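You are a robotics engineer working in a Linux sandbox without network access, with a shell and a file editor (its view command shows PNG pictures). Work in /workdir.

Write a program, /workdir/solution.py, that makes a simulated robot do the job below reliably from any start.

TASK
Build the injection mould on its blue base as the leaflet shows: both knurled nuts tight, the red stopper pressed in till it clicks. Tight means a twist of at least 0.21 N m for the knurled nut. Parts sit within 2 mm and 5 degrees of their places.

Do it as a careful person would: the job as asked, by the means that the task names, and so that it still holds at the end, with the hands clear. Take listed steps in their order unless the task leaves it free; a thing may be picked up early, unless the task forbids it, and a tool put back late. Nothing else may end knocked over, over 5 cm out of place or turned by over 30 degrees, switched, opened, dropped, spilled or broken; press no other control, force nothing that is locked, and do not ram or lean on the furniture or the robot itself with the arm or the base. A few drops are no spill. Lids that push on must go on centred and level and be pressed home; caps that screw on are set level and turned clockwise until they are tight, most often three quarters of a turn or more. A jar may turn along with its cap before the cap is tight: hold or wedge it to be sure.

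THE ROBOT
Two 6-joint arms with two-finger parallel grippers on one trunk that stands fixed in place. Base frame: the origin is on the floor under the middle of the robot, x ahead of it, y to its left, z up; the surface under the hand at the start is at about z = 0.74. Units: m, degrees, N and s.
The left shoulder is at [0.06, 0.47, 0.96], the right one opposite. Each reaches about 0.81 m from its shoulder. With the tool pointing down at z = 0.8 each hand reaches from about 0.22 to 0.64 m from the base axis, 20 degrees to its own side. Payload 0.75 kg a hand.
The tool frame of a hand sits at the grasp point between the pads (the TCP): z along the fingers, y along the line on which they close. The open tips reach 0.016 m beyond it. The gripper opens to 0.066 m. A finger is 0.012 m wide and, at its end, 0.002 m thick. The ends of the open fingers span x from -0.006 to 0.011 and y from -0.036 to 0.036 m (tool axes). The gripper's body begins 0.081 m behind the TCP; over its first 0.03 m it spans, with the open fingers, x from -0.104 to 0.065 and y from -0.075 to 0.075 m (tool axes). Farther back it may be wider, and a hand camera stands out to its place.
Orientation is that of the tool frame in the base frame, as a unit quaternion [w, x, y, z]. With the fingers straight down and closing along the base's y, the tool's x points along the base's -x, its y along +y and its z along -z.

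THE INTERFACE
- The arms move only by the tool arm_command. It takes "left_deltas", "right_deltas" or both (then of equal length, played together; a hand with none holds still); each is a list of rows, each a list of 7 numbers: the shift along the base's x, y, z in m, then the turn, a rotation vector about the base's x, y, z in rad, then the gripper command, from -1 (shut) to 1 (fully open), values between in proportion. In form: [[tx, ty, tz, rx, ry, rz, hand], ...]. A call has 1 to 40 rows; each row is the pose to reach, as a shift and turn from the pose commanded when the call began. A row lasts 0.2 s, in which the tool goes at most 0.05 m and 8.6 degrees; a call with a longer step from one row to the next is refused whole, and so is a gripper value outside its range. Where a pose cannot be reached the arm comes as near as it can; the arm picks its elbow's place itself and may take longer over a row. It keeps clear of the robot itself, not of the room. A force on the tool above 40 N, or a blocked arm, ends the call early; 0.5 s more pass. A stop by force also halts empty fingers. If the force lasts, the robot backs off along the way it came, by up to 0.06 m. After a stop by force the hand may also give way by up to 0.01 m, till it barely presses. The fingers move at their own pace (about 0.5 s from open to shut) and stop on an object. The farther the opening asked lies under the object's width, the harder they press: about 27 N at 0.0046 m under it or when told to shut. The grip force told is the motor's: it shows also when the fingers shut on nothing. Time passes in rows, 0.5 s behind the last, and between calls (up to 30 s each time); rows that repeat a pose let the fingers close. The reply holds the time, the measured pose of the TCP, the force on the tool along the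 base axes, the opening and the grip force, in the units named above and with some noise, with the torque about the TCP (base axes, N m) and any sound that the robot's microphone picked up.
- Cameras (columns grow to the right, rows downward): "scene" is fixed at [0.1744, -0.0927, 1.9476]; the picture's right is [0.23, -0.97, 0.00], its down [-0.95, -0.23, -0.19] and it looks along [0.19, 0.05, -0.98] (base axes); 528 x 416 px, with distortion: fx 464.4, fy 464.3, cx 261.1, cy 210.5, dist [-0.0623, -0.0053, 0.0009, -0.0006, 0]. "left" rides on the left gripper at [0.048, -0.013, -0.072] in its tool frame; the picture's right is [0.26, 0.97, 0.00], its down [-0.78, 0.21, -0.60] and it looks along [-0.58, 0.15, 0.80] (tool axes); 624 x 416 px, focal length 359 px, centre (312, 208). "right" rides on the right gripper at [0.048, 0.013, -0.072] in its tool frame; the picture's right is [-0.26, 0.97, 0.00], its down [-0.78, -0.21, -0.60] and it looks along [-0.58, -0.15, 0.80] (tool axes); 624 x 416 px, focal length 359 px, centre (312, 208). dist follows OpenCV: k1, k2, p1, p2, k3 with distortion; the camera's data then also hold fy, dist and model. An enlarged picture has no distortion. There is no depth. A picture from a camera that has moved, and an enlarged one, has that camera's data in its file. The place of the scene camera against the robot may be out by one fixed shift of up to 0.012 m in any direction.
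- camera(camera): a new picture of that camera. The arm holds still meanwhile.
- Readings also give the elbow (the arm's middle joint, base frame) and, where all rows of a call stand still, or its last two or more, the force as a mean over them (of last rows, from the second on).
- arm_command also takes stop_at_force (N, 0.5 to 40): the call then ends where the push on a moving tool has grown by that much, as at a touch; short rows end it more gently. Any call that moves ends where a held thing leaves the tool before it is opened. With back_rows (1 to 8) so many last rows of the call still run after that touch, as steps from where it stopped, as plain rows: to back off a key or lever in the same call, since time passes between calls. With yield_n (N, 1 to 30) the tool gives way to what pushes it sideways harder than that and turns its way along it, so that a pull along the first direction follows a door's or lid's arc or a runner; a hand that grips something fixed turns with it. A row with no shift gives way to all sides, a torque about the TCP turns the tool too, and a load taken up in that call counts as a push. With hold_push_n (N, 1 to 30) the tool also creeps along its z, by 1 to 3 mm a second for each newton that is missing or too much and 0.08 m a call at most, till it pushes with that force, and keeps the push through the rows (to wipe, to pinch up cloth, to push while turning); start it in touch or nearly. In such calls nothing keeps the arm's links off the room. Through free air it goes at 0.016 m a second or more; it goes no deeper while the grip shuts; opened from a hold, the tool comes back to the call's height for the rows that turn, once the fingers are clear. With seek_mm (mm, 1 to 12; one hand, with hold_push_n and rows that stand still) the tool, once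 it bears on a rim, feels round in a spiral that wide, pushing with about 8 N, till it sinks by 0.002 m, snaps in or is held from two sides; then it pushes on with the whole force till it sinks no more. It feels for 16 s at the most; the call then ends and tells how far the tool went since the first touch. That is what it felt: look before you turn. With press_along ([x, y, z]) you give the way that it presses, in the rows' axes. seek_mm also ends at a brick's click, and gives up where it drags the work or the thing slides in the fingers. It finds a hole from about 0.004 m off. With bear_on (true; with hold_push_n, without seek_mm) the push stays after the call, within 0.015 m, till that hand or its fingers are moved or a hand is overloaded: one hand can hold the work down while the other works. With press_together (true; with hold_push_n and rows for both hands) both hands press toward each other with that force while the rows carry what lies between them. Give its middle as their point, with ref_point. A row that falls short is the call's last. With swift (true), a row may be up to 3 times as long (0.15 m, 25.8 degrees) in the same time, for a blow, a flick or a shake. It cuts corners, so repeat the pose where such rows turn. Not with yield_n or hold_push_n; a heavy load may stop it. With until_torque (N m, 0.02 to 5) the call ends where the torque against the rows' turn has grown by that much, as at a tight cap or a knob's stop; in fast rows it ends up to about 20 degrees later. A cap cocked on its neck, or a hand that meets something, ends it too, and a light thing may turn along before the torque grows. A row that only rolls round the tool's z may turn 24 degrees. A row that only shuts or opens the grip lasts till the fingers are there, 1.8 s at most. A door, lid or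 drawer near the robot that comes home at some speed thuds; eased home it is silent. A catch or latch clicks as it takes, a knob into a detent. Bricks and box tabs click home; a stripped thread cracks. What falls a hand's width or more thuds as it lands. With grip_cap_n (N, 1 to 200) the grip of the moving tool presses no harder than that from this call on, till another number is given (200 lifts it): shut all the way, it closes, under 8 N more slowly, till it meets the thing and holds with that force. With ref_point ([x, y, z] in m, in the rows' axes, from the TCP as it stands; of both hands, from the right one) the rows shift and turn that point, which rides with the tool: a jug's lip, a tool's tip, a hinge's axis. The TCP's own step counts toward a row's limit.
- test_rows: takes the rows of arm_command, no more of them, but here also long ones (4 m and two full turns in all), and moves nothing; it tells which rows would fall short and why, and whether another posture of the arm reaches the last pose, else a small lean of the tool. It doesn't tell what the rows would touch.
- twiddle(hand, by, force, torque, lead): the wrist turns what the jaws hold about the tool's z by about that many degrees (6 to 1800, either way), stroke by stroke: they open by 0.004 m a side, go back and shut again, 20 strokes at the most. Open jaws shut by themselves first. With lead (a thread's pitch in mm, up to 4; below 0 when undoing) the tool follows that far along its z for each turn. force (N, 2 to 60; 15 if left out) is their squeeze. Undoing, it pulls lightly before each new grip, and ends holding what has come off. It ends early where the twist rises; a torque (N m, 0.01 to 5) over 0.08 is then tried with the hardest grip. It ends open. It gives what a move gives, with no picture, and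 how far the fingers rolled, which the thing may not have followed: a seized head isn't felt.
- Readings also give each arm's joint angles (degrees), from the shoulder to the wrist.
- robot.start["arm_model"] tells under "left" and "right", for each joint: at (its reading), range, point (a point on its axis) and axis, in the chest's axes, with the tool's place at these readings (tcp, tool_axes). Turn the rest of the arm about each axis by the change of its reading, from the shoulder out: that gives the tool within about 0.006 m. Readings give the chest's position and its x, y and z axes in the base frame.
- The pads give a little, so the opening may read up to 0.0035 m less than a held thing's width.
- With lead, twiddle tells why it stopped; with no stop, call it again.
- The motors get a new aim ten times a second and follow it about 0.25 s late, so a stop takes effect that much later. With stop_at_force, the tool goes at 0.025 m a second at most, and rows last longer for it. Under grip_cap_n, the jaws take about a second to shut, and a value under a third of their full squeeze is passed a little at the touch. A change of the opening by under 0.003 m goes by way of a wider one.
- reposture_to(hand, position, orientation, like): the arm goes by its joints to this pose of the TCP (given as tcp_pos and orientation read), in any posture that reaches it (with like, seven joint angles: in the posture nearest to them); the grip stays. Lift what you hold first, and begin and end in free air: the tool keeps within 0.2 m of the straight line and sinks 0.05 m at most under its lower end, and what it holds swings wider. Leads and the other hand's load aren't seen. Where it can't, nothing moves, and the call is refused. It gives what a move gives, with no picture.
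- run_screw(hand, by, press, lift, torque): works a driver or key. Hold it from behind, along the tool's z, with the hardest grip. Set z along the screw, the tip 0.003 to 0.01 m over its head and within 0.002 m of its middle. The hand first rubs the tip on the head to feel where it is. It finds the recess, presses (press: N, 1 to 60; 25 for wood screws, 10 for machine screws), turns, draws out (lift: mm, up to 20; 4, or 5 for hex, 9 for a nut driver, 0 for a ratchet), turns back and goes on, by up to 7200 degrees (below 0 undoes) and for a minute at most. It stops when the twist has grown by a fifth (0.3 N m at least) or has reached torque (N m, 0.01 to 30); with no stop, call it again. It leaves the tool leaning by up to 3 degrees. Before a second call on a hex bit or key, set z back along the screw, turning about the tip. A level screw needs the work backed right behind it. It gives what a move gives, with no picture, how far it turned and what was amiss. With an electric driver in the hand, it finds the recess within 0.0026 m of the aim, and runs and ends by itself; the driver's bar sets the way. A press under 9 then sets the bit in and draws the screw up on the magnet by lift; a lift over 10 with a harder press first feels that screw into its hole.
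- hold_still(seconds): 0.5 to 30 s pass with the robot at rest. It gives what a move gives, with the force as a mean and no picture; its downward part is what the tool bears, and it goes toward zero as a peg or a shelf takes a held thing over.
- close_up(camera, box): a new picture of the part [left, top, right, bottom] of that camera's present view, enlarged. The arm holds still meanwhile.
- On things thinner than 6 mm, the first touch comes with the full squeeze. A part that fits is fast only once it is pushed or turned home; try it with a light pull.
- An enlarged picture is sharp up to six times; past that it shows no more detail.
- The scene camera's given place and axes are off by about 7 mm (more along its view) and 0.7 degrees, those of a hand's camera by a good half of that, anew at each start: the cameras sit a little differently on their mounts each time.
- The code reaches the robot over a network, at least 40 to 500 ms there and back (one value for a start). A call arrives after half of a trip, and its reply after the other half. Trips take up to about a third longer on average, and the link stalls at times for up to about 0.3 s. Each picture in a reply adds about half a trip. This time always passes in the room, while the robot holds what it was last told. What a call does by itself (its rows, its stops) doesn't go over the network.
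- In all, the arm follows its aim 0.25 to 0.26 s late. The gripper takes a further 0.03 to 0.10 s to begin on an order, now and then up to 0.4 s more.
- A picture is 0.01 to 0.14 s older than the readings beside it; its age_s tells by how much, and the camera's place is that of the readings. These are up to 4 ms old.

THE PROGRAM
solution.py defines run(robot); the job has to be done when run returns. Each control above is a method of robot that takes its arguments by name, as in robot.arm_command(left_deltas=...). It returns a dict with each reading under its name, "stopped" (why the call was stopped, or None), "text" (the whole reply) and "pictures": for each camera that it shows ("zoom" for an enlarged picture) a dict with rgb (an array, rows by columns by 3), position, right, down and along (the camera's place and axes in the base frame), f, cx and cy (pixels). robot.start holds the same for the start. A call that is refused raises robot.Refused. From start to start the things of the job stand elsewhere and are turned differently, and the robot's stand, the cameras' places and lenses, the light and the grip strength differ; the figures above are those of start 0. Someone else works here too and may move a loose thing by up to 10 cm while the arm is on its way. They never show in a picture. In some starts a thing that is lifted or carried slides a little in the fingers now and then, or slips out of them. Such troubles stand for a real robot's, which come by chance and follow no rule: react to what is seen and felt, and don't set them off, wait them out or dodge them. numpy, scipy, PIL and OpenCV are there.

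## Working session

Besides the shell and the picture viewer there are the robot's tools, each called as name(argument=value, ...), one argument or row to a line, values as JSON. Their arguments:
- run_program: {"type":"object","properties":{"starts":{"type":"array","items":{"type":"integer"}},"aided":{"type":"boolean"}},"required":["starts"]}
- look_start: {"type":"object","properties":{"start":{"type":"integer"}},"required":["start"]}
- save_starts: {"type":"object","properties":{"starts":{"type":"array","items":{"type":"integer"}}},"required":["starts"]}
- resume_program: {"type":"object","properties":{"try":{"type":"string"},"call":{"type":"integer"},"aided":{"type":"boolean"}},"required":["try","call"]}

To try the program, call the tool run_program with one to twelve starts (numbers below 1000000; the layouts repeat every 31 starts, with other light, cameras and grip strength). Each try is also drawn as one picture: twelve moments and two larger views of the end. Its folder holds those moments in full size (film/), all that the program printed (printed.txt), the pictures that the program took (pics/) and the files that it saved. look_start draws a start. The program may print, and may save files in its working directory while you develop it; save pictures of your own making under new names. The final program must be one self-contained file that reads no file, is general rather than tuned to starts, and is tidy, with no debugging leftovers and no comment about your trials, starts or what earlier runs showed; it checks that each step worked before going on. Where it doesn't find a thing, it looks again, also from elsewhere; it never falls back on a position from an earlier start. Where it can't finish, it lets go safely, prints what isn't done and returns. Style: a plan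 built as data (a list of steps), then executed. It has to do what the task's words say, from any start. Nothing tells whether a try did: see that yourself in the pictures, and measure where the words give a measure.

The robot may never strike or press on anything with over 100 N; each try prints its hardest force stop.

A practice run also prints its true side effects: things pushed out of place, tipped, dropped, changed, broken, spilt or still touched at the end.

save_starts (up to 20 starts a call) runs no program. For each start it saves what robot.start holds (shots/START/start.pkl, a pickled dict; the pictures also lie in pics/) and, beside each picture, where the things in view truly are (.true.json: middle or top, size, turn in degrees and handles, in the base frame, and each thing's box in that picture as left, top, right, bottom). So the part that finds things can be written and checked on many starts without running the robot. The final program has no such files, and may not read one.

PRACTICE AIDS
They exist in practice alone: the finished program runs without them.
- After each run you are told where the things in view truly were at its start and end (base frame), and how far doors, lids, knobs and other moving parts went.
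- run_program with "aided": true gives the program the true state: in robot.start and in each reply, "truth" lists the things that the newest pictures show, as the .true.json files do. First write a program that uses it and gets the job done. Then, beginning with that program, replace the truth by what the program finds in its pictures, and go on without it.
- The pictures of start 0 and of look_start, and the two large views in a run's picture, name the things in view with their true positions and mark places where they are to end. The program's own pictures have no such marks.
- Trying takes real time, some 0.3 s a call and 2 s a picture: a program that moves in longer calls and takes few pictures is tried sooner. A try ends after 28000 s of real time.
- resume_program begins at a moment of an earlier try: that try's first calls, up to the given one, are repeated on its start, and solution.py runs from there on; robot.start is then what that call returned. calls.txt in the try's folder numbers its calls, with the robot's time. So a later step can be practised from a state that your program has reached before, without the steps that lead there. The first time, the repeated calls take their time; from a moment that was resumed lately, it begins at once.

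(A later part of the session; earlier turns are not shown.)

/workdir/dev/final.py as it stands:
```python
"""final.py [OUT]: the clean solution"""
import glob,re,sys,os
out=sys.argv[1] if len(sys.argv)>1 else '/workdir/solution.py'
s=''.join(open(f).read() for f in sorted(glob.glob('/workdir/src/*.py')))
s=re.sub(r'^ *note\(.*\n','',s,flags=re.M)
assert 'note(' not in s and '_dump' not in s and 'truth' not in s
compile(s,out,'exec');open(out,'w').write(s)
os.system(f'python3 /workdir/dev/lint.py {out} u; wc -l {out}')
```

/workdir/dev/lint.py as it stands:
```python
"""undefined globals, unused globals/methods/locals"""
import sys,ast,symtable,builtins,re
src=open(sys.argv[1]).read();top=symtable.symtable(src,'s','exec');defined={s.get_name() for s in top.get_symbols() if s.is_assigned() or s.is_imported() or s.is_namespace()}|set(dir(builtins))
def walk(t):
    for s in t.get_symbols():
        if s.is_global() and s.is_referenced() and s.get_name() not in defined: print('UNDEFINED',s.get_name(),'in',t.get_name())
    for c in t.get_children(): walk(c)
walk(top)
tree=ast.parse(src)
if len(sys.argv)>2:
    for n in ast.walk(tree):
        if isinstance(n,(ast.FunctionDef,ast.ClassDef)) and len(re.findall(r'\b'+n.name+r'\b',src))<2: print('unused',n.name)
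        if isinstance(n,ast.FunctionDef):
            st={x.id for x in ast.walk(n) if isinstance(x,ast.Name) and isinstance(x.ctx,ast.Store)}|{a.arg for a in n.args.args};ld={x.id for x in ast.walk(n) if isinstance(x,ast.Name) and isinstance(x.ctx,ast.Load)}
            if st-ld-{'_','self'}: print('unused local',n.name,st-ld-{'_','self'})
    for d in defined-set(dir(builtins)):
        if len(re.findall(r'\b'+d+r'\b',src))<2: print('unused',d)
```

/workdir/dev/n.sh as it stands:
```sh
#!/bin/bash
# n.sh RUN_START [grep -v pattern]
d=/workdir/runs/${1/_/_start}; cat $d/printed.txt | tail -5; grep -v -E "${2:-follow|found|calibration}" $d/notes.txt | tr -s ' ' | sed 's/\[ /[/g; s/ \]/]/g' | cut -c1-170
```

```bash
cd /workdir && wc -l src/*.py && cat src/n_build.py
```

```text
   100 src/a_geom.py
   149 src/b_shape.py
   177 src/c_view.py
   108 src/d_kin.py
    46 src/e_bench.py
    61 src/e_parts.py
   139 src/f_calib.py
   290 src/g_find.py
   212 src/h_arm.py
   222 src/i_plan.py
   132 src/j_scene.py
    15 src/k_steps.py
   215 src/l_look.py
   185 src/m_hand.py
   263 src/n_build.py
    67 src/z_main.py
  2381 total


# ---------------------------------------------------------------- building

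# How a part is set off its aim, time after time, where it does not go in: a shift in x and y, and a turn that moves its ends (mm).
HOPS = [radius * towards(2.4 * count) + twist * Z for count, (radius, twist) in enumerate(
    [(0, 0), (0, 0), (0, 0.5), (0.8, -0.5), (0.8, 0), (0.8, 0.8), (0, 0), (0.5, -0.8), (1.5, 0), (1.5, 0.4), (1.5, -0.4), (1.5, 0), (1.5, 0)])]
STROKE = 160 * DEG  # the wrist turns a nut from this far back to this far ahead
TWIST = 0.37        # N m at the motor that a nut is tightened with; its friction takes about 0.055 N m of that
LEAST_TWIST = 0.31  # and what will do, and still leaves over 0.21 N m, where the fingers slip before


class Fitting:
    """A held part on its way down to its seat. Heights are those of its underside over the table, in mm."""

    def __init__(self, scene, arm, seat, frame):
        self.scene, self.arm, self.seat, self.frame = scene, arm, seat, frame
        self.short = round(gap(frame, scene.standing() @ seat.frame)[2] / MM)  # how far over its seat it is let go
        self.bias = 0.0

    def at(self, height, hop=0 * X):
        kind = self.seat.kind
        step = np.array([*hop[:2], height + self.bias - self.seat.z, 0, 0, 0 if kind.round else hop[2] / (0.4 * kind.size.max())])
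        return nudge(kind.like(self.scene.target(self.seat), self.frame), step * MM)

    @property
    def off(self):
        return gap(self.arm.carried, self.at(0))[:3] / MM

    @property
    def height(self):
        return self.off[2]

    def gauge(self, height):
        """Touches down beside the seat on a face of known height, if there is room, so as to read heights without bias."""
        arm, asides = self.arm, np.outer((9, -9), self.scene.standing()[:3, 1])
        tools = [[self.at(height, share * aside) for aside in asides] for share in (0.5, 1)] @ inv(arm.grip)
        costs = tool_costs(arm, tools, arm.girth, 0, self.scene.relief()).sum(0)
        if costs.min() < NEVER:
            aside = asides[costs.argmin()]
            arm.bring(self.at(height + 4, aside), 0.4)
            arm.bring(self.at(height - 4, aside), 0.08)
            note("   gauge", self.off)
            self.bias = np.clip(self.bias + self.height - height, -3, 3) if self.height < height + 3.5 else 0
            arm.bring(self.at(self.height + 5, 0.6 * aside), 0.2)


class Fitter(Handler):
    """Fits the parts into the mould."""

    def __init__(self, robot):
        super().__init__(robot)
        self.misses = []  # how far off its aim the cavity plate came to lie, time after time (mm)

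    def next_move(self, part, seat):
        """The part's next move toward a seat, by way of other places if need be, and whether it is the last."""
        relief = self.scene.relief(part)
        stations = [Station(part.frame[None], 0.03, 0)] + seat.stations(self.scene.standing())
        goals = range(1, len(stations))
        move = (route(self.arms, part.kind, stations, goals, relief)
                or route(self.arms, part.kind, stations + free_stations(part.kind, part.frame, self.scene.bench.frame, relief), goals, relief))
        return move, move is not None and move.target in goals

    def fetch(self, seat):
        """Gets a part one move nearer to a seat; gives its fitting once the hand holds it right over the seat."""
        scene, kind = self.scene, seat.kind
        self.need(kind)
        parts = sorted((part for part in scene.loose if part.kind is kind), key=lambda part: norm(gap(part.frame, scene.target(seat))[:3]))
        for part in parts:
            move, last = self.next_move(part, seat)
            if move:
                self.pick(part, move)
                if last:
                    return self.line_up(Fitting(scene, move.arm, seat, move.frame))
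                move.arm.spurned.append(move.frame @ inv(move.arm.grip))  # should this move not help, the next one will differ
                return self.put_down(move.arm, move.frame)
        if not any(self.free_part(part) for part in parts):
            scene.lose(parts[0])
            raise Trouble(f"the {kind.name} cannot be grasped where it lies")

    def line_up(self, job):
        """Takes the held part over its seat, and looks at the grip and the mould on the way."""
        scene, arm, seat, planned = self.scene, job.arm, job.seat, job.arm.grip
        if norm(job.off[:2]) < 4 and job.height < seat.gates[0] - 3:
            self.check_grip(arm)
            return Fitting(scene, arm, seat, seat.kind.like(job.frame, arm.carried))
        self.travel(arm, self.vantage(arm, job.at(seat.gates[0] + 22) @ inv(arm.grip), scene.target(seat)[:3, 3]))
        self.check_grip(arm)
        self.sight_mould(arm)
        if norm(gap(arm.grip, planned) * [1, 1, 1, 0.04, 0.04, 0.04]) > 3 * MM:
            frame = cheapest_pose(arm, seat.stations(scene.standing()), scene.relief())
            if frame is None:
                raise Trouble(f"the {seat.kind.name} lies badly in the fingers")
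            job = Fitting(scene, arm, seat, frame)
        if norm(job.off[:2]) > 8 or norm(gap(arm.carried, job.frame)[3:]) > 10 * DEG:
            self.travel(arm, job.at(seat.gates[0] + 10) @ inv(arm.grip))
        return job

    def check_level(self, job):
        """A light part that bears on something beside the fingers turns in them; it is then drawn out again, to be grasped anew."""
        if self.check_grip(job.arm) and angle_between(job.arm.carried[:3, 2], job.at(0)[:3, 2]) > 6.5 * DEG:
            job.arm.bring(job.at(job.seat.gates[0] + 8), 0.15)
            raise job.arm.balk(f"the {job.seat.kind.name} has turned in the fingers")

    def look_again(self, job):
        self.check_level(job)
        self.sight_mould(job.arm, slightly=True)

    def sink(self, job, aim, enough, speed, doubt=0):
        """Lowers the part toward a height. Until it gets low enough, or at length within doubt of that, lifts it a little and tries again."""
        arm = job.arm
        for count, hop in enumerate(HOPS):
            arm.bring(job.at(aim, hop), speed)
            note("   sunk", aim, job.off, "OK" if job.height < enough else "BLOCKED")
            if job.height < enough + min(0.4 * count, doubt):
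                return
            arm.bring(job.at(job.height + 6, HOPS[(count + 1) % len(HOPS)]), 0.2)
            if count % 3 == 0:
                self.look_again(job)
        if job.seat.kind is BUSH and job.height < job.seat.gates[-1] + 3:
            self.scene.unseat(*self.scene.seats_of(CAVITY))
        raise arm.balk(f"the {arm.held.name} does not go in")

    def lower(self, job):
        """Takes the part down through each gate in turn, and on to its seat."""
        rest = job.seat.z + job.short
        floor, aim = rest if job.short else rest - 3, None
        for gate in job.seat.gates:
            if job.height > gate + 8:
                job.arm.bring(job.at(gate + 5), 0.4)
            if job.height > gate - 3.5:
                aim = max(gate - 7, floor)
                self.sink(job, aim, max(gate - 3.5, rest + 2), 0.08, 1.2)
                if job.seat.kind in (EJECTOR, RETAINER):
                    self.check_level(job)
        if aim != floor or job.height > rest + 2.5:
            self.sink(job, floor, rest + (3.5 if job.short else 2.5), 0.25, 2)

    def verify(self, arm, seat, part, play=3 * MM):
        """Looks whether a part that has been let go sits in its seat, and counts it to the mould if so."""
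        scene, kind, start = self.scene, seat.kind, arm.tool
        proud = (6 if kind is PIN else 3.8) * MM
        back = unit((start @ arm.sight.mount)[:3, 2] * [-1, -1, 0])
        asides = [0.03 * back + 0.02 * Z if kind.plate else None] + [0.02 * back + 0.02 * np.cross(Z, back) + 0.025 * Z] * (kind is not CAVITY)
        for aside in asides:
            if aside is not None:
                self.travel(arm, self.clear_of_things(arm, shift(aside) @ start))
            view = self.sight_mould(arm, [(kind.shape, part.frame)])
            home = kind.like(scene.base @ seat.frame, part.frame)
            screens, prior = [(scene.mould(), scene.base)], stiffness(1, 1, 1.5, 2, 2, 2)
            fits = [locate(kind.shape, shift(Z * lift * MM) @ home, view, prior, 0.003, screens, 1) for lift in (0, 4, 9)]
            found = max(fits, key=lambda f: f.score + 0.04 * (f is fits[0]))
            off = gap(inv(scene.base) @ found.frame, inv(scene.base) @ home)
            note("  seated", kind.name, found.score, off / np.repeat([MM, DEG], 3), view=view.frame, items=[(kind.name, found.frame)])
            astray = norm(off[:2]) + abs(off[5]) * 0.4 * kind.size[0] * kind.plate
            if found.score > 0.43 and astray < play and off[2] < proud and norm(off[3:5]) < (3 if kind.plate else 6) * DEG:
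                return scene.seat(part, seat)
        if found.score > 0.45:
            part.frame, part.fresh = found.frame, True
        else:
            scene.lose(part)
        raise Trouble(f"the {kind.name} does not sit right")

    def let_go(self, job):
        part = self.release(job.arm, job.at(job.seat.z))
        self.verify(job.arm, job.seat, part, (5 if part.kind.size[0] > 0.04 else 3) * MM)

    def recover(self):
        """Also looks whether the pins still stand, as long as no plate holds them."""
        super().recover()
        for seat in [] if self.scene.seats_of(RETAINER) else self.scene.seats_of(PIN):
            arm = self.look_down(self.scene.target(seat)[:3, 3], 0, 0.19)
            self.verify(arm, seat, self.scene.unseat(seat))

    def put_in(self, seat):
        if job := self.fetch(seat):
            self.lower(job)
            self.let_go(job)

    def stand_in_recess(self, seat):
        """The recess is so shallow that the hand first feels for the height of its rim."""
        if job := self.fetch(seat):
            arm, rim = job.arm, seat.gates[0]
            for count, hop in enumerate(HOPS):
                if count % 3 == 0:
                    job.gauge(rim)
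                arm.settle(job.at(rim + 3.5, hop) @ inv(arm.grip), 0.6 * MM)
                if norm((job.off - hop)[:2]) > 2:
                    break
                arm.bring(job.at(rim - 6, hop), 0.08)
                note("   sunk", job.off)
                if job.height < rim - 2.5:
                    return self.let_go(job)
                arm.bring(job.at(job.height + 5, hop), 0.2)
                if count % 3 == 2:
                    self.look_again(job)
            raise arm.balk("the pin does not go into its recess")

    def lay_centred(self, seat):
        """Nothing guides this plate well, so the hand centres it just over its seat, allowing for earlier misses, and lets it go there."""
        if job := self.fetch(seat):
            self.lower(job)
            arm, hover, trim = job.arm, job.height + 3, -sum(self.misses, 0 * X) / (len(self.misses) + 1.5)
            arm.bring(job.at(hover), 0.2)
            self.look_again(job)
            arm.settle(job.at(hover, trim) @ inv(arm.grip), 0.4 * MM, 0.058)
            note("   hover", job.off, trim)
            plate = self.release(arm, job.at(seat.z, trim))
            try:
                self.verify(arm, seat, plate, (1.05 + 0.08 * len(self.misses)) * MM)
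            except Trouble:
                self.misses.append(np.clip(gap(plate.frame, job.at(seat.z, trim))[:3] / MM, -3, 3) * [1, 1, 0])
                raise

    def screw_on(self, seat):
        """Sets a nut over its stud, where it rests on the thread, and turns it down until it is tight."""
        if job := self.fetch(seat):
            arm, stud = job.arm, seat.gates[0]
            if job.height > stud - 3:
                arm.bring(job.at(stud + 5), 0.4)
                self.sink(job, stud - 7, stud - 3.5, 0.08)
                arm.bring(job.at(stud - 10), 0.12)
            nut = self.open_hand(arm, job.at(seat.z))
            tight = self.screw_down(arm, nut.frame[:3, 3])
            if not tight and arm.pulls_free():  # its thread has not taken, so it is tried the other way up
                nut.frame = nut.frame @ FLIP
            self.withdraw(arm, nut)
            if not tight:
                raise Trouble("the nut does not get tight")
            self.verify(arm, seat, nut)

    def screw_down(self, arm, middle):
        """Turns the nut there by long quick strokes while it runs freely, and by small steps once it resists."""
        twists, free = [], True
        for _ in range(12):
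            arm.set_jaws(arm.girth + PLAY)
            arm.moor()
            arm.roll(-STROKE if free else -60 * DEG)
            arm.settle(pose(hand_turn(heading(-arm.tool[:3, 0])), middle) @ shift(-TIP * [0.4 if free else 1, 0, 0.75]), MM)
            arm.set_jaws(0)
            if free:
                free = not arm.roll(STROKE, until_torque=0.12)
            else:
                twists.append(arm.tighten(TWIST))
                free = twists[-1] < TWIST / 2
                if twists[-1] > TWIST or sum(twist > LEAST_TWIST for twist in twists) > 1:
                    return True
        return False

    def press_in(self, seat):
        """Puts the stopper's stem into its hole and bears on it ever harder until it is heard to click."""
        if job := self.fetch(seat):
            arm, rim, forces = job.arm, seat.gates[0], [6, 9, 12, 16, 20, 26]
            arm.bring(job.at(rim + 5), 0.4)
            arm.heard = ""
            self.sink(job, rim - 6, rim - 2.5, 0.08)
            while not ("snap" in arm.heard or "click" in arm.heard):
                if not forces:
                    raise arm.balk("the stopper does not click")
                arm.bear_down(forces.pop(0))
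                note("   pressed", job.off)
            arm.follow([arm.q])
            self.scene.seat(self.release(arm, job.at(seat.z)), seat)
```

```bash
cd /workdir && cat src/h_arm.py src/z_main.py
```

```text
# ---------------------------------------------------------------- moving an arm

OPEN = 66 * MM
ROW = (47 * MM, 8.2 * DEG)  # how far the tool may shift and turn in one row


class Trouble(Exception):
    """A step did not go as planned."""


def hitch(reply):
    """Why a move did not get to its end, or None."""
    return reply["stopped"] or ("a pose was out of reach" if "out of reach" in reply.get("text", "") else None)


class Arm:
    """Moves an arm along paths of joint readings, leading its soft joints by their droop and friction."""

    SPRINGS = np.array([43, 265, 227, 78, 37, 10.4])                 # N m for each radian that a joint lies off its aim
    FRICTION = np.array([0.32, 0.13, 0.44, 0.11, 0.08, 0.31]) * DEG  # how far a joint trails its aim
    BINDING = np.array([0, 0.108, 0, 0, 0, 0]) * DEG                 # and how much farther for each N m on it
    BORNE = np.array([0, 0.21, 0.41, 0, 0.7, 0])                     # the share of the links' weight that causes no droop

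    def __init__(self, robot, hand):
        self.robot, self.hand, self.sight = robot, hand, Sight(robot.start, hand)
        self.linkage = self.sight.linkage
        self.rest = pose(hand_turn(0), self.linkage.shoulder + [0.2, 0, 0.07])
        self.partner, self.opening, self.heard = None, OPEN, ""
        self.held, self.grip, self.girth = None, None, None  # the kind of part in the hand, its pose in the tool's frame, its width
        self.read(robot.start)
        self.origin = self.tool[:3, 3]  # where the last move began
        self.spurned = []               # poses of the tool that did not work

    @property
    def load(self):
        return self.held.mass if self.held else 0.0

    @property
    def tool(self):
        return self.sight.tool(self.q)

    @property
    def carried(self):
        return self.tool @ self.grip

    @property
    def cargo(self):
        """Points on the held part, in the tool's frame."""
        return carry(self.grip, self.held.points[::2]) if self.held else np.zeros((0, 3))

    def angles(self, tool):
        return self.sight.readings_for(tool)

    def read(self, reply, aim=None):
        """Takes in the reply to a move. One that was stopped leaves both arms adrift: their aims are only roughly known."""
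        self.reply, self.q, self.width = reply, self.linkage.read(reply, self.hand), reply[self.hand + "_grip_width"]
        self.aim, self.adrift = (self.q, True) if aim is None or hitch(reply) else (aim, self.adrift)
        if aim is not None and hitch(reply):
            self.partner.read(reply)
        self.heard += "".join(line for line in reply.get("text", "").splitlines() if line.startswith("heard"))

    def balk(self, words):
        """The trouble to raise where the tool's present pose did not work; other poses are preferred from now on."""
        self.spurned.append(self.tool)
        return Trouble(words)

    def reposture(self, q):
        """Goes there by the joints, after which the commanded pose is known."""
        tool, side = self.linkage.tool(q), self.linkage.side
        self.read(self.robot.reposture_to(
            hand=self.hand, position=tool[:3, 3].tolist(), orientation=np.roll(Rotation.from_matrix(tool[:3, :3]).as_quat(), 1).tolist(),
            like=np.insert(q * [side, 1, 1, side, 1, side] / DEG, 2, 0).tolist()))
        self.aim, self.adrift = q, False

    def lead(self, path):
        """The aims that make the joints pass through the readings of the path, and a last one to settle on."""
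        aims = []
        for step, q in zip(np.diff([self.q, *path], axis=0).round(6), path):
            torques = self.linkage.torques(q, self.load) - self.BORNE * self.linkage.torques(q)
            aims.append(q + (self.FRICTION + self.BINDING * np.abs(torques)) * np.sign(step) - torques / self.SPRINGS)
        return aims + aims[-1:]

    def follow(self, path):
        self.origin = self.tool[:3, 3]
        drive({self: self.lead(path)})
        note("    follow", self.hand, len(path), "miss", (gap(self.linkage.tool(self.q), self.linkage.tool(path[-1]))[:3] / MM).round(1), (self.q - path[-1]) / DEG, "F", self.reply[self.hand + "_ft_force"], "w %.1f" % (self.width / MM), self.reply.get("heard", ""))
        if self.has_lost():
            raise Trouble(f"the {self.held.name} slipped out of the fingers")

    def has_lost(self):
        return self.held is not None and self.width < max(0.5 * self.girth, self.girth - 6 * MM)

    def line(self, start, end):
        """The readings along the straight way between two poses."""
        return np.array([self.angles(nudge(start, share * gap(end, start))) for share in np.linspace(0, 1, 9)])

    def glide(self, goal, speed=0.5):
        """Goes straight to a pose. Sticky joints that need hardly move are left at rest, and the wrist makes up for them."""
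        path = self.line(self.tool, goal)
        idle = np.abs(path - self.q).max(0) < np.array([0.13, 0.1, 0.4, 0, 0, 0.25]) * DEG
        weighted = np.sqrt(stiffness(0.1, 0.1, 0.3, 1, 1, 1)) @ self.linkage.jacobian(path[-1])
        path[:, ~idle] += (path - self.q)[:, idle] @ (np.linalg.pinv(weighted[:, ~idle]) @ weighted[:, idle]).T
        path[:, idle] = self.q[idle]
        self.follow(self.timed(path, speed))

    def bring(self, frame, speed=0.5):
        """Takes the held part straight to a pose."""
        self.glide(frame @ inv(self.grip), speed)

    def settle(self, goal, tolerance, reach=0.0):
        """Aims at a pose again and again until the tool, and what is within reach of it, lies over its place."""
        for slack in np.linspace(1, 1.6, 14):
            self.glide(goal, 0.3)
            miss = gap(self.tool, goal)
            if norm(miss[:2]) + 0.7 * reach * abs(miss[5]) < slack * tolerance:
                break
        note("   settled", slack, miss / np.repeat([MM, DEG], 3))

    def rise(self, height):
        self.glide(shift(height * Z) @ self.tool)
        self.moor()

    def moor(self):
        if self.adrift:
            self.reposture(self.lead([self.q])[0])

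    def timed(self, path, speed=1.0):
        """Spreads rows along a path so that the tool starts and stops gently."""
        tools = [self.linkage.tool(q) for q in path]
        steps = np.array([gap(a, b) for a, b in zip(tools[1:], tools)])
        efforts = np.max([np.linalg.norm(steps[:, :3], axis=1) / ((0.03 if self.held else 0.036) * speed),
                          np.linalg.norm(steps[:, 3:], axis=1) / (7 * DEG * speed), np.abs(np.diff(path, axis=0))[:, :3].max(1) / (7 * DEG)], 0)
        passed = np.r_[0, np.cumsum(efforts + 1e-6)]
        for count in itertools.count(1):
            rows = np.arange(count)
            paces = np.minimum(np.minimum(0.3 * (rows + 1), 0.06 * (count - rows) ** 2), 1)
            if paces.sum() >= passed[-1]:
                return list(np.transpose([np.interp(np.cumsum(paces) / paces.sum(), passed / passed[-1], joint) for joint in np.transpose(path)]))

    def bear_down(self, force):
        """Presses straight down with about that force (N) on what the tool rests on."""
        give = self.linkage.jacobian(self.q).T @ [0, 0, -force, 0, 0, 0] / self.SPRINGS
        self.follow([self.q + share * give for share in np.linspace(0, 1, 3 + int(force / 2))[1:]])

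    def pulls_free(self):
        """Whether what the fingers hold follows a light pull upward."""
        start = self.tool
        self.glide(shift(8 * MM * Z) @ start, 0.1)
        risen = gap(self.tool, start)[2]
        note("    pulled", risen / MM)
        self.glide(start, 0.1)
        return risen > 4 * MM

    def roll(self, angle, **limit):
        """Turns the last joint alone to that reading; tells whether it was stopped on the way."""
        axis, way = self.linkage.tool(self.aim)[:3, 2], angle - self.aim[5]
        rows = [self.row(np.r_[0, 0, 0, turn * axis]) for turn in np.linspace(0, way, int(abs(way) / (23 * DEG)) + 2)[1:]]
        self.read(self.robot.arm_command(**{self.hand + "_deltas": rows}, **limit), np.r_[self.aim[:5], angle])
        note("    roll %d" % (angle / DEG), "at %.1f" % (self.q[5] / DEG), self.reply[self.hand + "_moment"], self.reply[self.hand + "_ft_force"], "w %.1f" % (self.width / MM), self.tool[:3, 3] / MM, self.reply["stopped"], self.heard)
        return bool(self.reply["stopped"])

    def tighten(self, enough):
        """Turns what the fingers hold clockwise by small steps until it bears enough torque or the stroke ends; gives the torque borne."""
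        torques, borne = [0], 0
        while borne <= enough and len(torques) < 18:
            self.roll(self.aim[5] + (3 if borne > enough / 2 else 6) * DEG)
            torques.append(self.reply[self.hand + "_moment"][2])
            borne = max(borne, np.mean(torques[-2:]))
        self.roll(self.q[5])
        return borne

    def row(self, way):
        return [*way.round(7).tolist(), float(2 * self.opening / OPEN - 1)]

    def set_jaws(self, opening):
        if self.opening != min(opening, OPEN):
            self.opening = min(opening, OPEN)
            drive({self: [self.aim]})

    def shoot(self, box=None):
        if box is None:
            return Shot(self.robot.camera(camera=self.hand)["pictures"][self.hand], self.q, self.width)
        return Shot(self.robot.close_up(camera=self.hand, box=[int(edge) for edge in box])["pictures"]["zoom"], self.q, self.width)

    def look(self, box=None):
        return self.sight.view(self.shoot(box))


def both_arms(robot):
    left, right = Arm(robot, "left"), Arm(robot, "right")
    left.partner, right.partner = right, left
    return [left, right]


def drive(aims):
    """Plays equally many aims of one arm or both, in as many calls as it takes."""
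    arms, moments = list(aims), []
    for before, after in itertools.pairwise(np.array([[arm.aim for arm in arms], *zip(*aims.values())])):
        steps = np.array([gap(arm.linkage.tool(b), arm.linkage.tool(a)) for arm, a, b in zip(arms, before, after)])
        rows = int((np.linalg.norm(steps.reshape(-1, 2, 3), axis=2) / ROW).max()) + 1
        moments += list(np.linspace(before, after, rows + 1)[1:])
    while moments:
        ways = np.array([[gap(arm.linkage.tool(aim), arm.linkage.tool(arm.aim)) for arm, aim in zip(arms, moment)] for moment in moments[:40]])
        count = np.argmax(np.r_[np.linalg.norm(ways[..., 3:], axis=2).max(1) > 150 * DEG, True])
        reply = arms[0].robot.arm_command(**{arm.hand + "_deltas": [arm.row(way) for way in ways[:count, k]] for k, arm in enumerate(arms)})
        for arm, aim in zip(arms, moments[count - 1]):
            arm.read(reply, aim)
        if hitch(reply):
            raise arms[0].balk("the arm was stopped: " + hitch(reply))
        moments = moments[count:]


# ---------------------------------------------------------------- the plan

Step = namedtuple("Step", "words act is_done")
TRIES = 20       # how often a step is taken up at most, counting each move that only brings a part nearer
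PATIENCE = 2400  # after how many seconds no further step is taken up


def fitting(words, skill, *seat):
    seat = Seat(*seat)
    return Step(words, functools.partial(skill, seat=seat), lambda scene: seat in scene.fitted)


PLAN = [
    Step("find the trays and the parts", Fitter.take_stock, bool),
    Step("draw the base within easy reach", Fitter.draw_base, lambda scene: scene.placed and not scene.lacks(BASE)),
    fitting("put the first spacer block on its pillar", Fitter.put_in, SPACER, -58, 18, (126, 107, 27)),
    fitting("put the second spacer block on its pillar", Fitter.put_in, SPACER, 58, 18, (126, 107, 27)),
    fitting("put the ejector plate on the guide pins", Fitter.put_in, EJECTOR, 0, 18, (60,)),
    fitting("stand the first ejector pin on its head", Fitter.stand_in_recess, PIN, -17, 24, (28,)),
    fitting("stand the second ejector pin on its head", Fitter.stand_in_recess, PIN, 17, 24, (28,)),
    fitting("put the retainer plate over the pins", Fitter.put_in, RETAINER, 0, 28, (87, 60)),
    fitting("put the first return spring on its guide pin", Fitter.put_in, SPRING, -34, 37.8, (61,)),
    fitting("put the second return spring on its guide pin", Fitter.put_in, SPRING, 34, 37.8, (61,)),
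    fitting("put the core plate on the pillars", Fitter.put_in, CORE, 0, 60.8, (126, 107, 87)),
    fitting("put the first core insert into its pocket", Fitter.put_in, INSERT, -17, 68.8, (87, 77)),
    fitting("put the second core insert into its pocket", Fitter.put_in, INSERT, 17, 68.8, (87, 77)),
    fitting("lay the cavity plate on the core plate", Fitter.lay_centred, CAVITY, 0, 76.8, (126, 87)),
    fitting("put the first guide bush on its pillar", Fitter.put_in, BUSH, -58, 76.8, (126, 107, 97)),
    fitting("put the second guide bush on its pillar", Fitter.put_in, BUSH, 58, 76.8, (126, 107, 97)),
    fitting("put the top plate on the bushes", Fitter.put_in, TOP, 0, 96.8, (126, 108)),
    fitting("screw the first knurled nut tight", Fitter.screw_on, NUT, -58, 108.8, (126,)),
    fitting("screw the second knurled nut tight", Fitter.screw_on, NUT, 58, 108.8, (126,)),
    fitting("put the sprue bush into the top plate", Fitter.put_in, SPRUE, 0, 90.8, (109, 97)),
    fitting("put the locating ring round the sprue bush", Fitter.put_in, RING, 0, 108.8, (123,)),
    fitting("press the stopper in till it clicks", Fitter.press_in, STOPPER, 0, 115.8, (123,)),
]


def open_steps(fitter):
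    return [step for step in PLAN if fitter.scene is None or not step.is_done(fitter.scene)]


def attempt(act, fitter):
    """Tells whether an act went through without trouble."""
    try:
        act(fitter)
    except (Trouble, fitter.robot.Refused, np.linalg.LinAlgError) as trouble:
        print("Trouble:", trouble)
        note("TROUBLE", repr(trouble))
        return False
    return True


def run(robot):
    fitter, tries = Fitter(robot), Counter()
    while (steps := open_steps(fitter)) and tries[steps[0]] < TRIES and fitter.clock < PATIENCE:
        tries[steps[0]] += 1
        note("STEP", steps[0].words, tries[steps[0]], state=_dump(fitter))
        if not attempt(steps[0].act, fitter) and fitter.scene:
            any(attempt(Fitter.recover, fitter) for _ in range(3))
    note("END", state=_dump(fitter))
    for _ in range(3):
        if fitter.scene is None or attempt(Fitter.recover, fitter) and attempt(Fitter.park, fitter):
            break
    print("\n".join("Not done: " + step.words for step in steps) or "The mould is built.")
```

```bash
cd /workdir && python3 dev/final.py && cp solution.py /tmp/final_032.py && dev/n.sh 032_142 "follow|settled" | awk '$1>=440 && $1<=560' | cut -c1-210 | head -120
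```

```text
2354 /workdir/solution.py
 440.4 c222 p56 sunk 80 [-1.98 1.51 77.81] OK
 440.4 c223 p57 grip retainer plate 0.82 [-0.02 -0.02 0.08 0.37 -0.13 0.08]
 444.7 c225 p57 sunk 53 [-0.45 0.01 53.92] OK
 444.7 c226 p58 grip retainer plate 0.84 [0.05 0. -0.11 0.13 -0.15 -0.01]
 447.2 c227 p58 sunk 25 [-0.24 -0.22 27.22] OK
 452.6 c231 p59 mould 0.64 234.07 [0.18 -0.53 1.52 0.14 -0.04 -0.23]
 452.6 c231 p59 seated retainer plate 0.88 [0.52 0.18 0.22 0.23 0.17 0.36]
 452.6 c231 p59 TRUE retainer plate [0. 0.] [28. 37.] 0 180.00
 452.6 c231 p59 STEP put the first return spring on its guide pin 1
 452.6 c231 p59 route return spring [0, 1] 4.88 left lean 14 14 slack 73 64 roll 114 -139 tip [-1.04 0. -3.16] checked 4 4
 464.7 c235 p60 confirm return spring 0.52 [-0.71 0.23 0.46 0.08 -0.17 -0.06]
 470.7 c239 p60 gripped return spring 12.80 of 13.60 28.80
 470.7 c239 p60 vantage 0.14 0.14 [0. 0. 4.41 0.]
 482.2 c242 p61 grip return spring 0.66 [-0.35 -0.15 1.58 0.15 0.05 0.04]
 482.2 c243 p62 mould 0.61 207.07 [0.15 -0.13 1.69 0.44 0.06 -0.03]
 486.9 c245 p62 sunk 54 [-1.05 0.3 53.92] OK
 488.9 c246 p62 sunk 34.80 [-0.23 0.08 37.59] OK
 492.2 c249 p63 mould 0.60 260.41 [-0.32 0.05 1.22 0.16 0.03 0.01]
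 492.2 c249 p63 seated return spring 0.67 [0.02 -0.22 0.84 0.27 0.03 -0.]
 492.2 c249 p63 TRUE return spring [-34.01 0.] [37. 60.] 0 112.00
 492.2 c249 p63 STEP put the second return spring on its guide pin 1
 492.2 c249 p63 route return spring [0, 1] 4.43 left lean 4 4 slack 171 55 roll -2 33 tip [-0.35 0. 1.22] checked 3 4
 498.8 c251 p64 confirm return spring 0.81 [-0.04 -0.11 -0.28 -0.11 -0.01 -0.]
 504.8 c255 p64 gripped return spring 12.20 of 13.60 28.90
 504.8 c255 p64 vantage 0.23 0.23 [0. 0. 16.96 0.]
 511.7 c257 p65 grip return spring 0.58 [-0.04 -0.27 0.52 -0.38 -0.35 -0.04]
 511.7 c258 p66 mould 0.66 211.68 [-0.25 -0.24 2.03 -0.02 0.12 0.18]
 516.8 c260 p66 sunk 54 [0.73 -1.21 56.67] OK
 519.0 c261 p66 sunk 34.80 [-0.14 0.11 37.65] OK
 522.0 c264 p67 mould 0.64 248.32 [-0.14 -0.12 1.64 -0.1 0.1 -0.04]
 522.0 c264 p67 seated return spring 0.63 [0.18 0.16 -0.08 -0.06 -0.12 -0.]
 522.0 c264 p67 TRUE return spring [-34.01 0.09] [37. 60.] 0 112.00
 522.0 c264 p67 TRUE return spring [34.05 0.91] [37. 60.] 0 204.00
 522.0 c264 p67 STEP put the core plate on the pillars 1
 522.0 c264 p67 drag 323 0.98
 529.0 c266 p68 confirm core plate 0.84 [0.54 0.02 -0.33 0.2 0.28 0.22]
 541.0 c272 p68 dragged [-86. -0. 0.] [-0.54 -0.03 4.15]
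 549.4 c277 p70 found core plate [581.99 253.81 756.6] tilt 0 0.77
 549.4 c277 p70 STEP put the core plate on the pillars 2
 549.4 c277 p70 route core plate [0, 1] 4.08 left lean 5 4 slack 55 56 roll 32 36 tip [0.52 0. -5.98] checked 2 5
 554.4 c279 p71 confirm core plate 0.84 [-0.07 -0.02 -0.26 -0.15 0.28 0.07]
 559.4 c282 p71 gripped core plate 56.00 of 56.00 28.80
 559.4 c282 p71 vantage 5.67 0.86 [50. 86.6 0. 0.]
```

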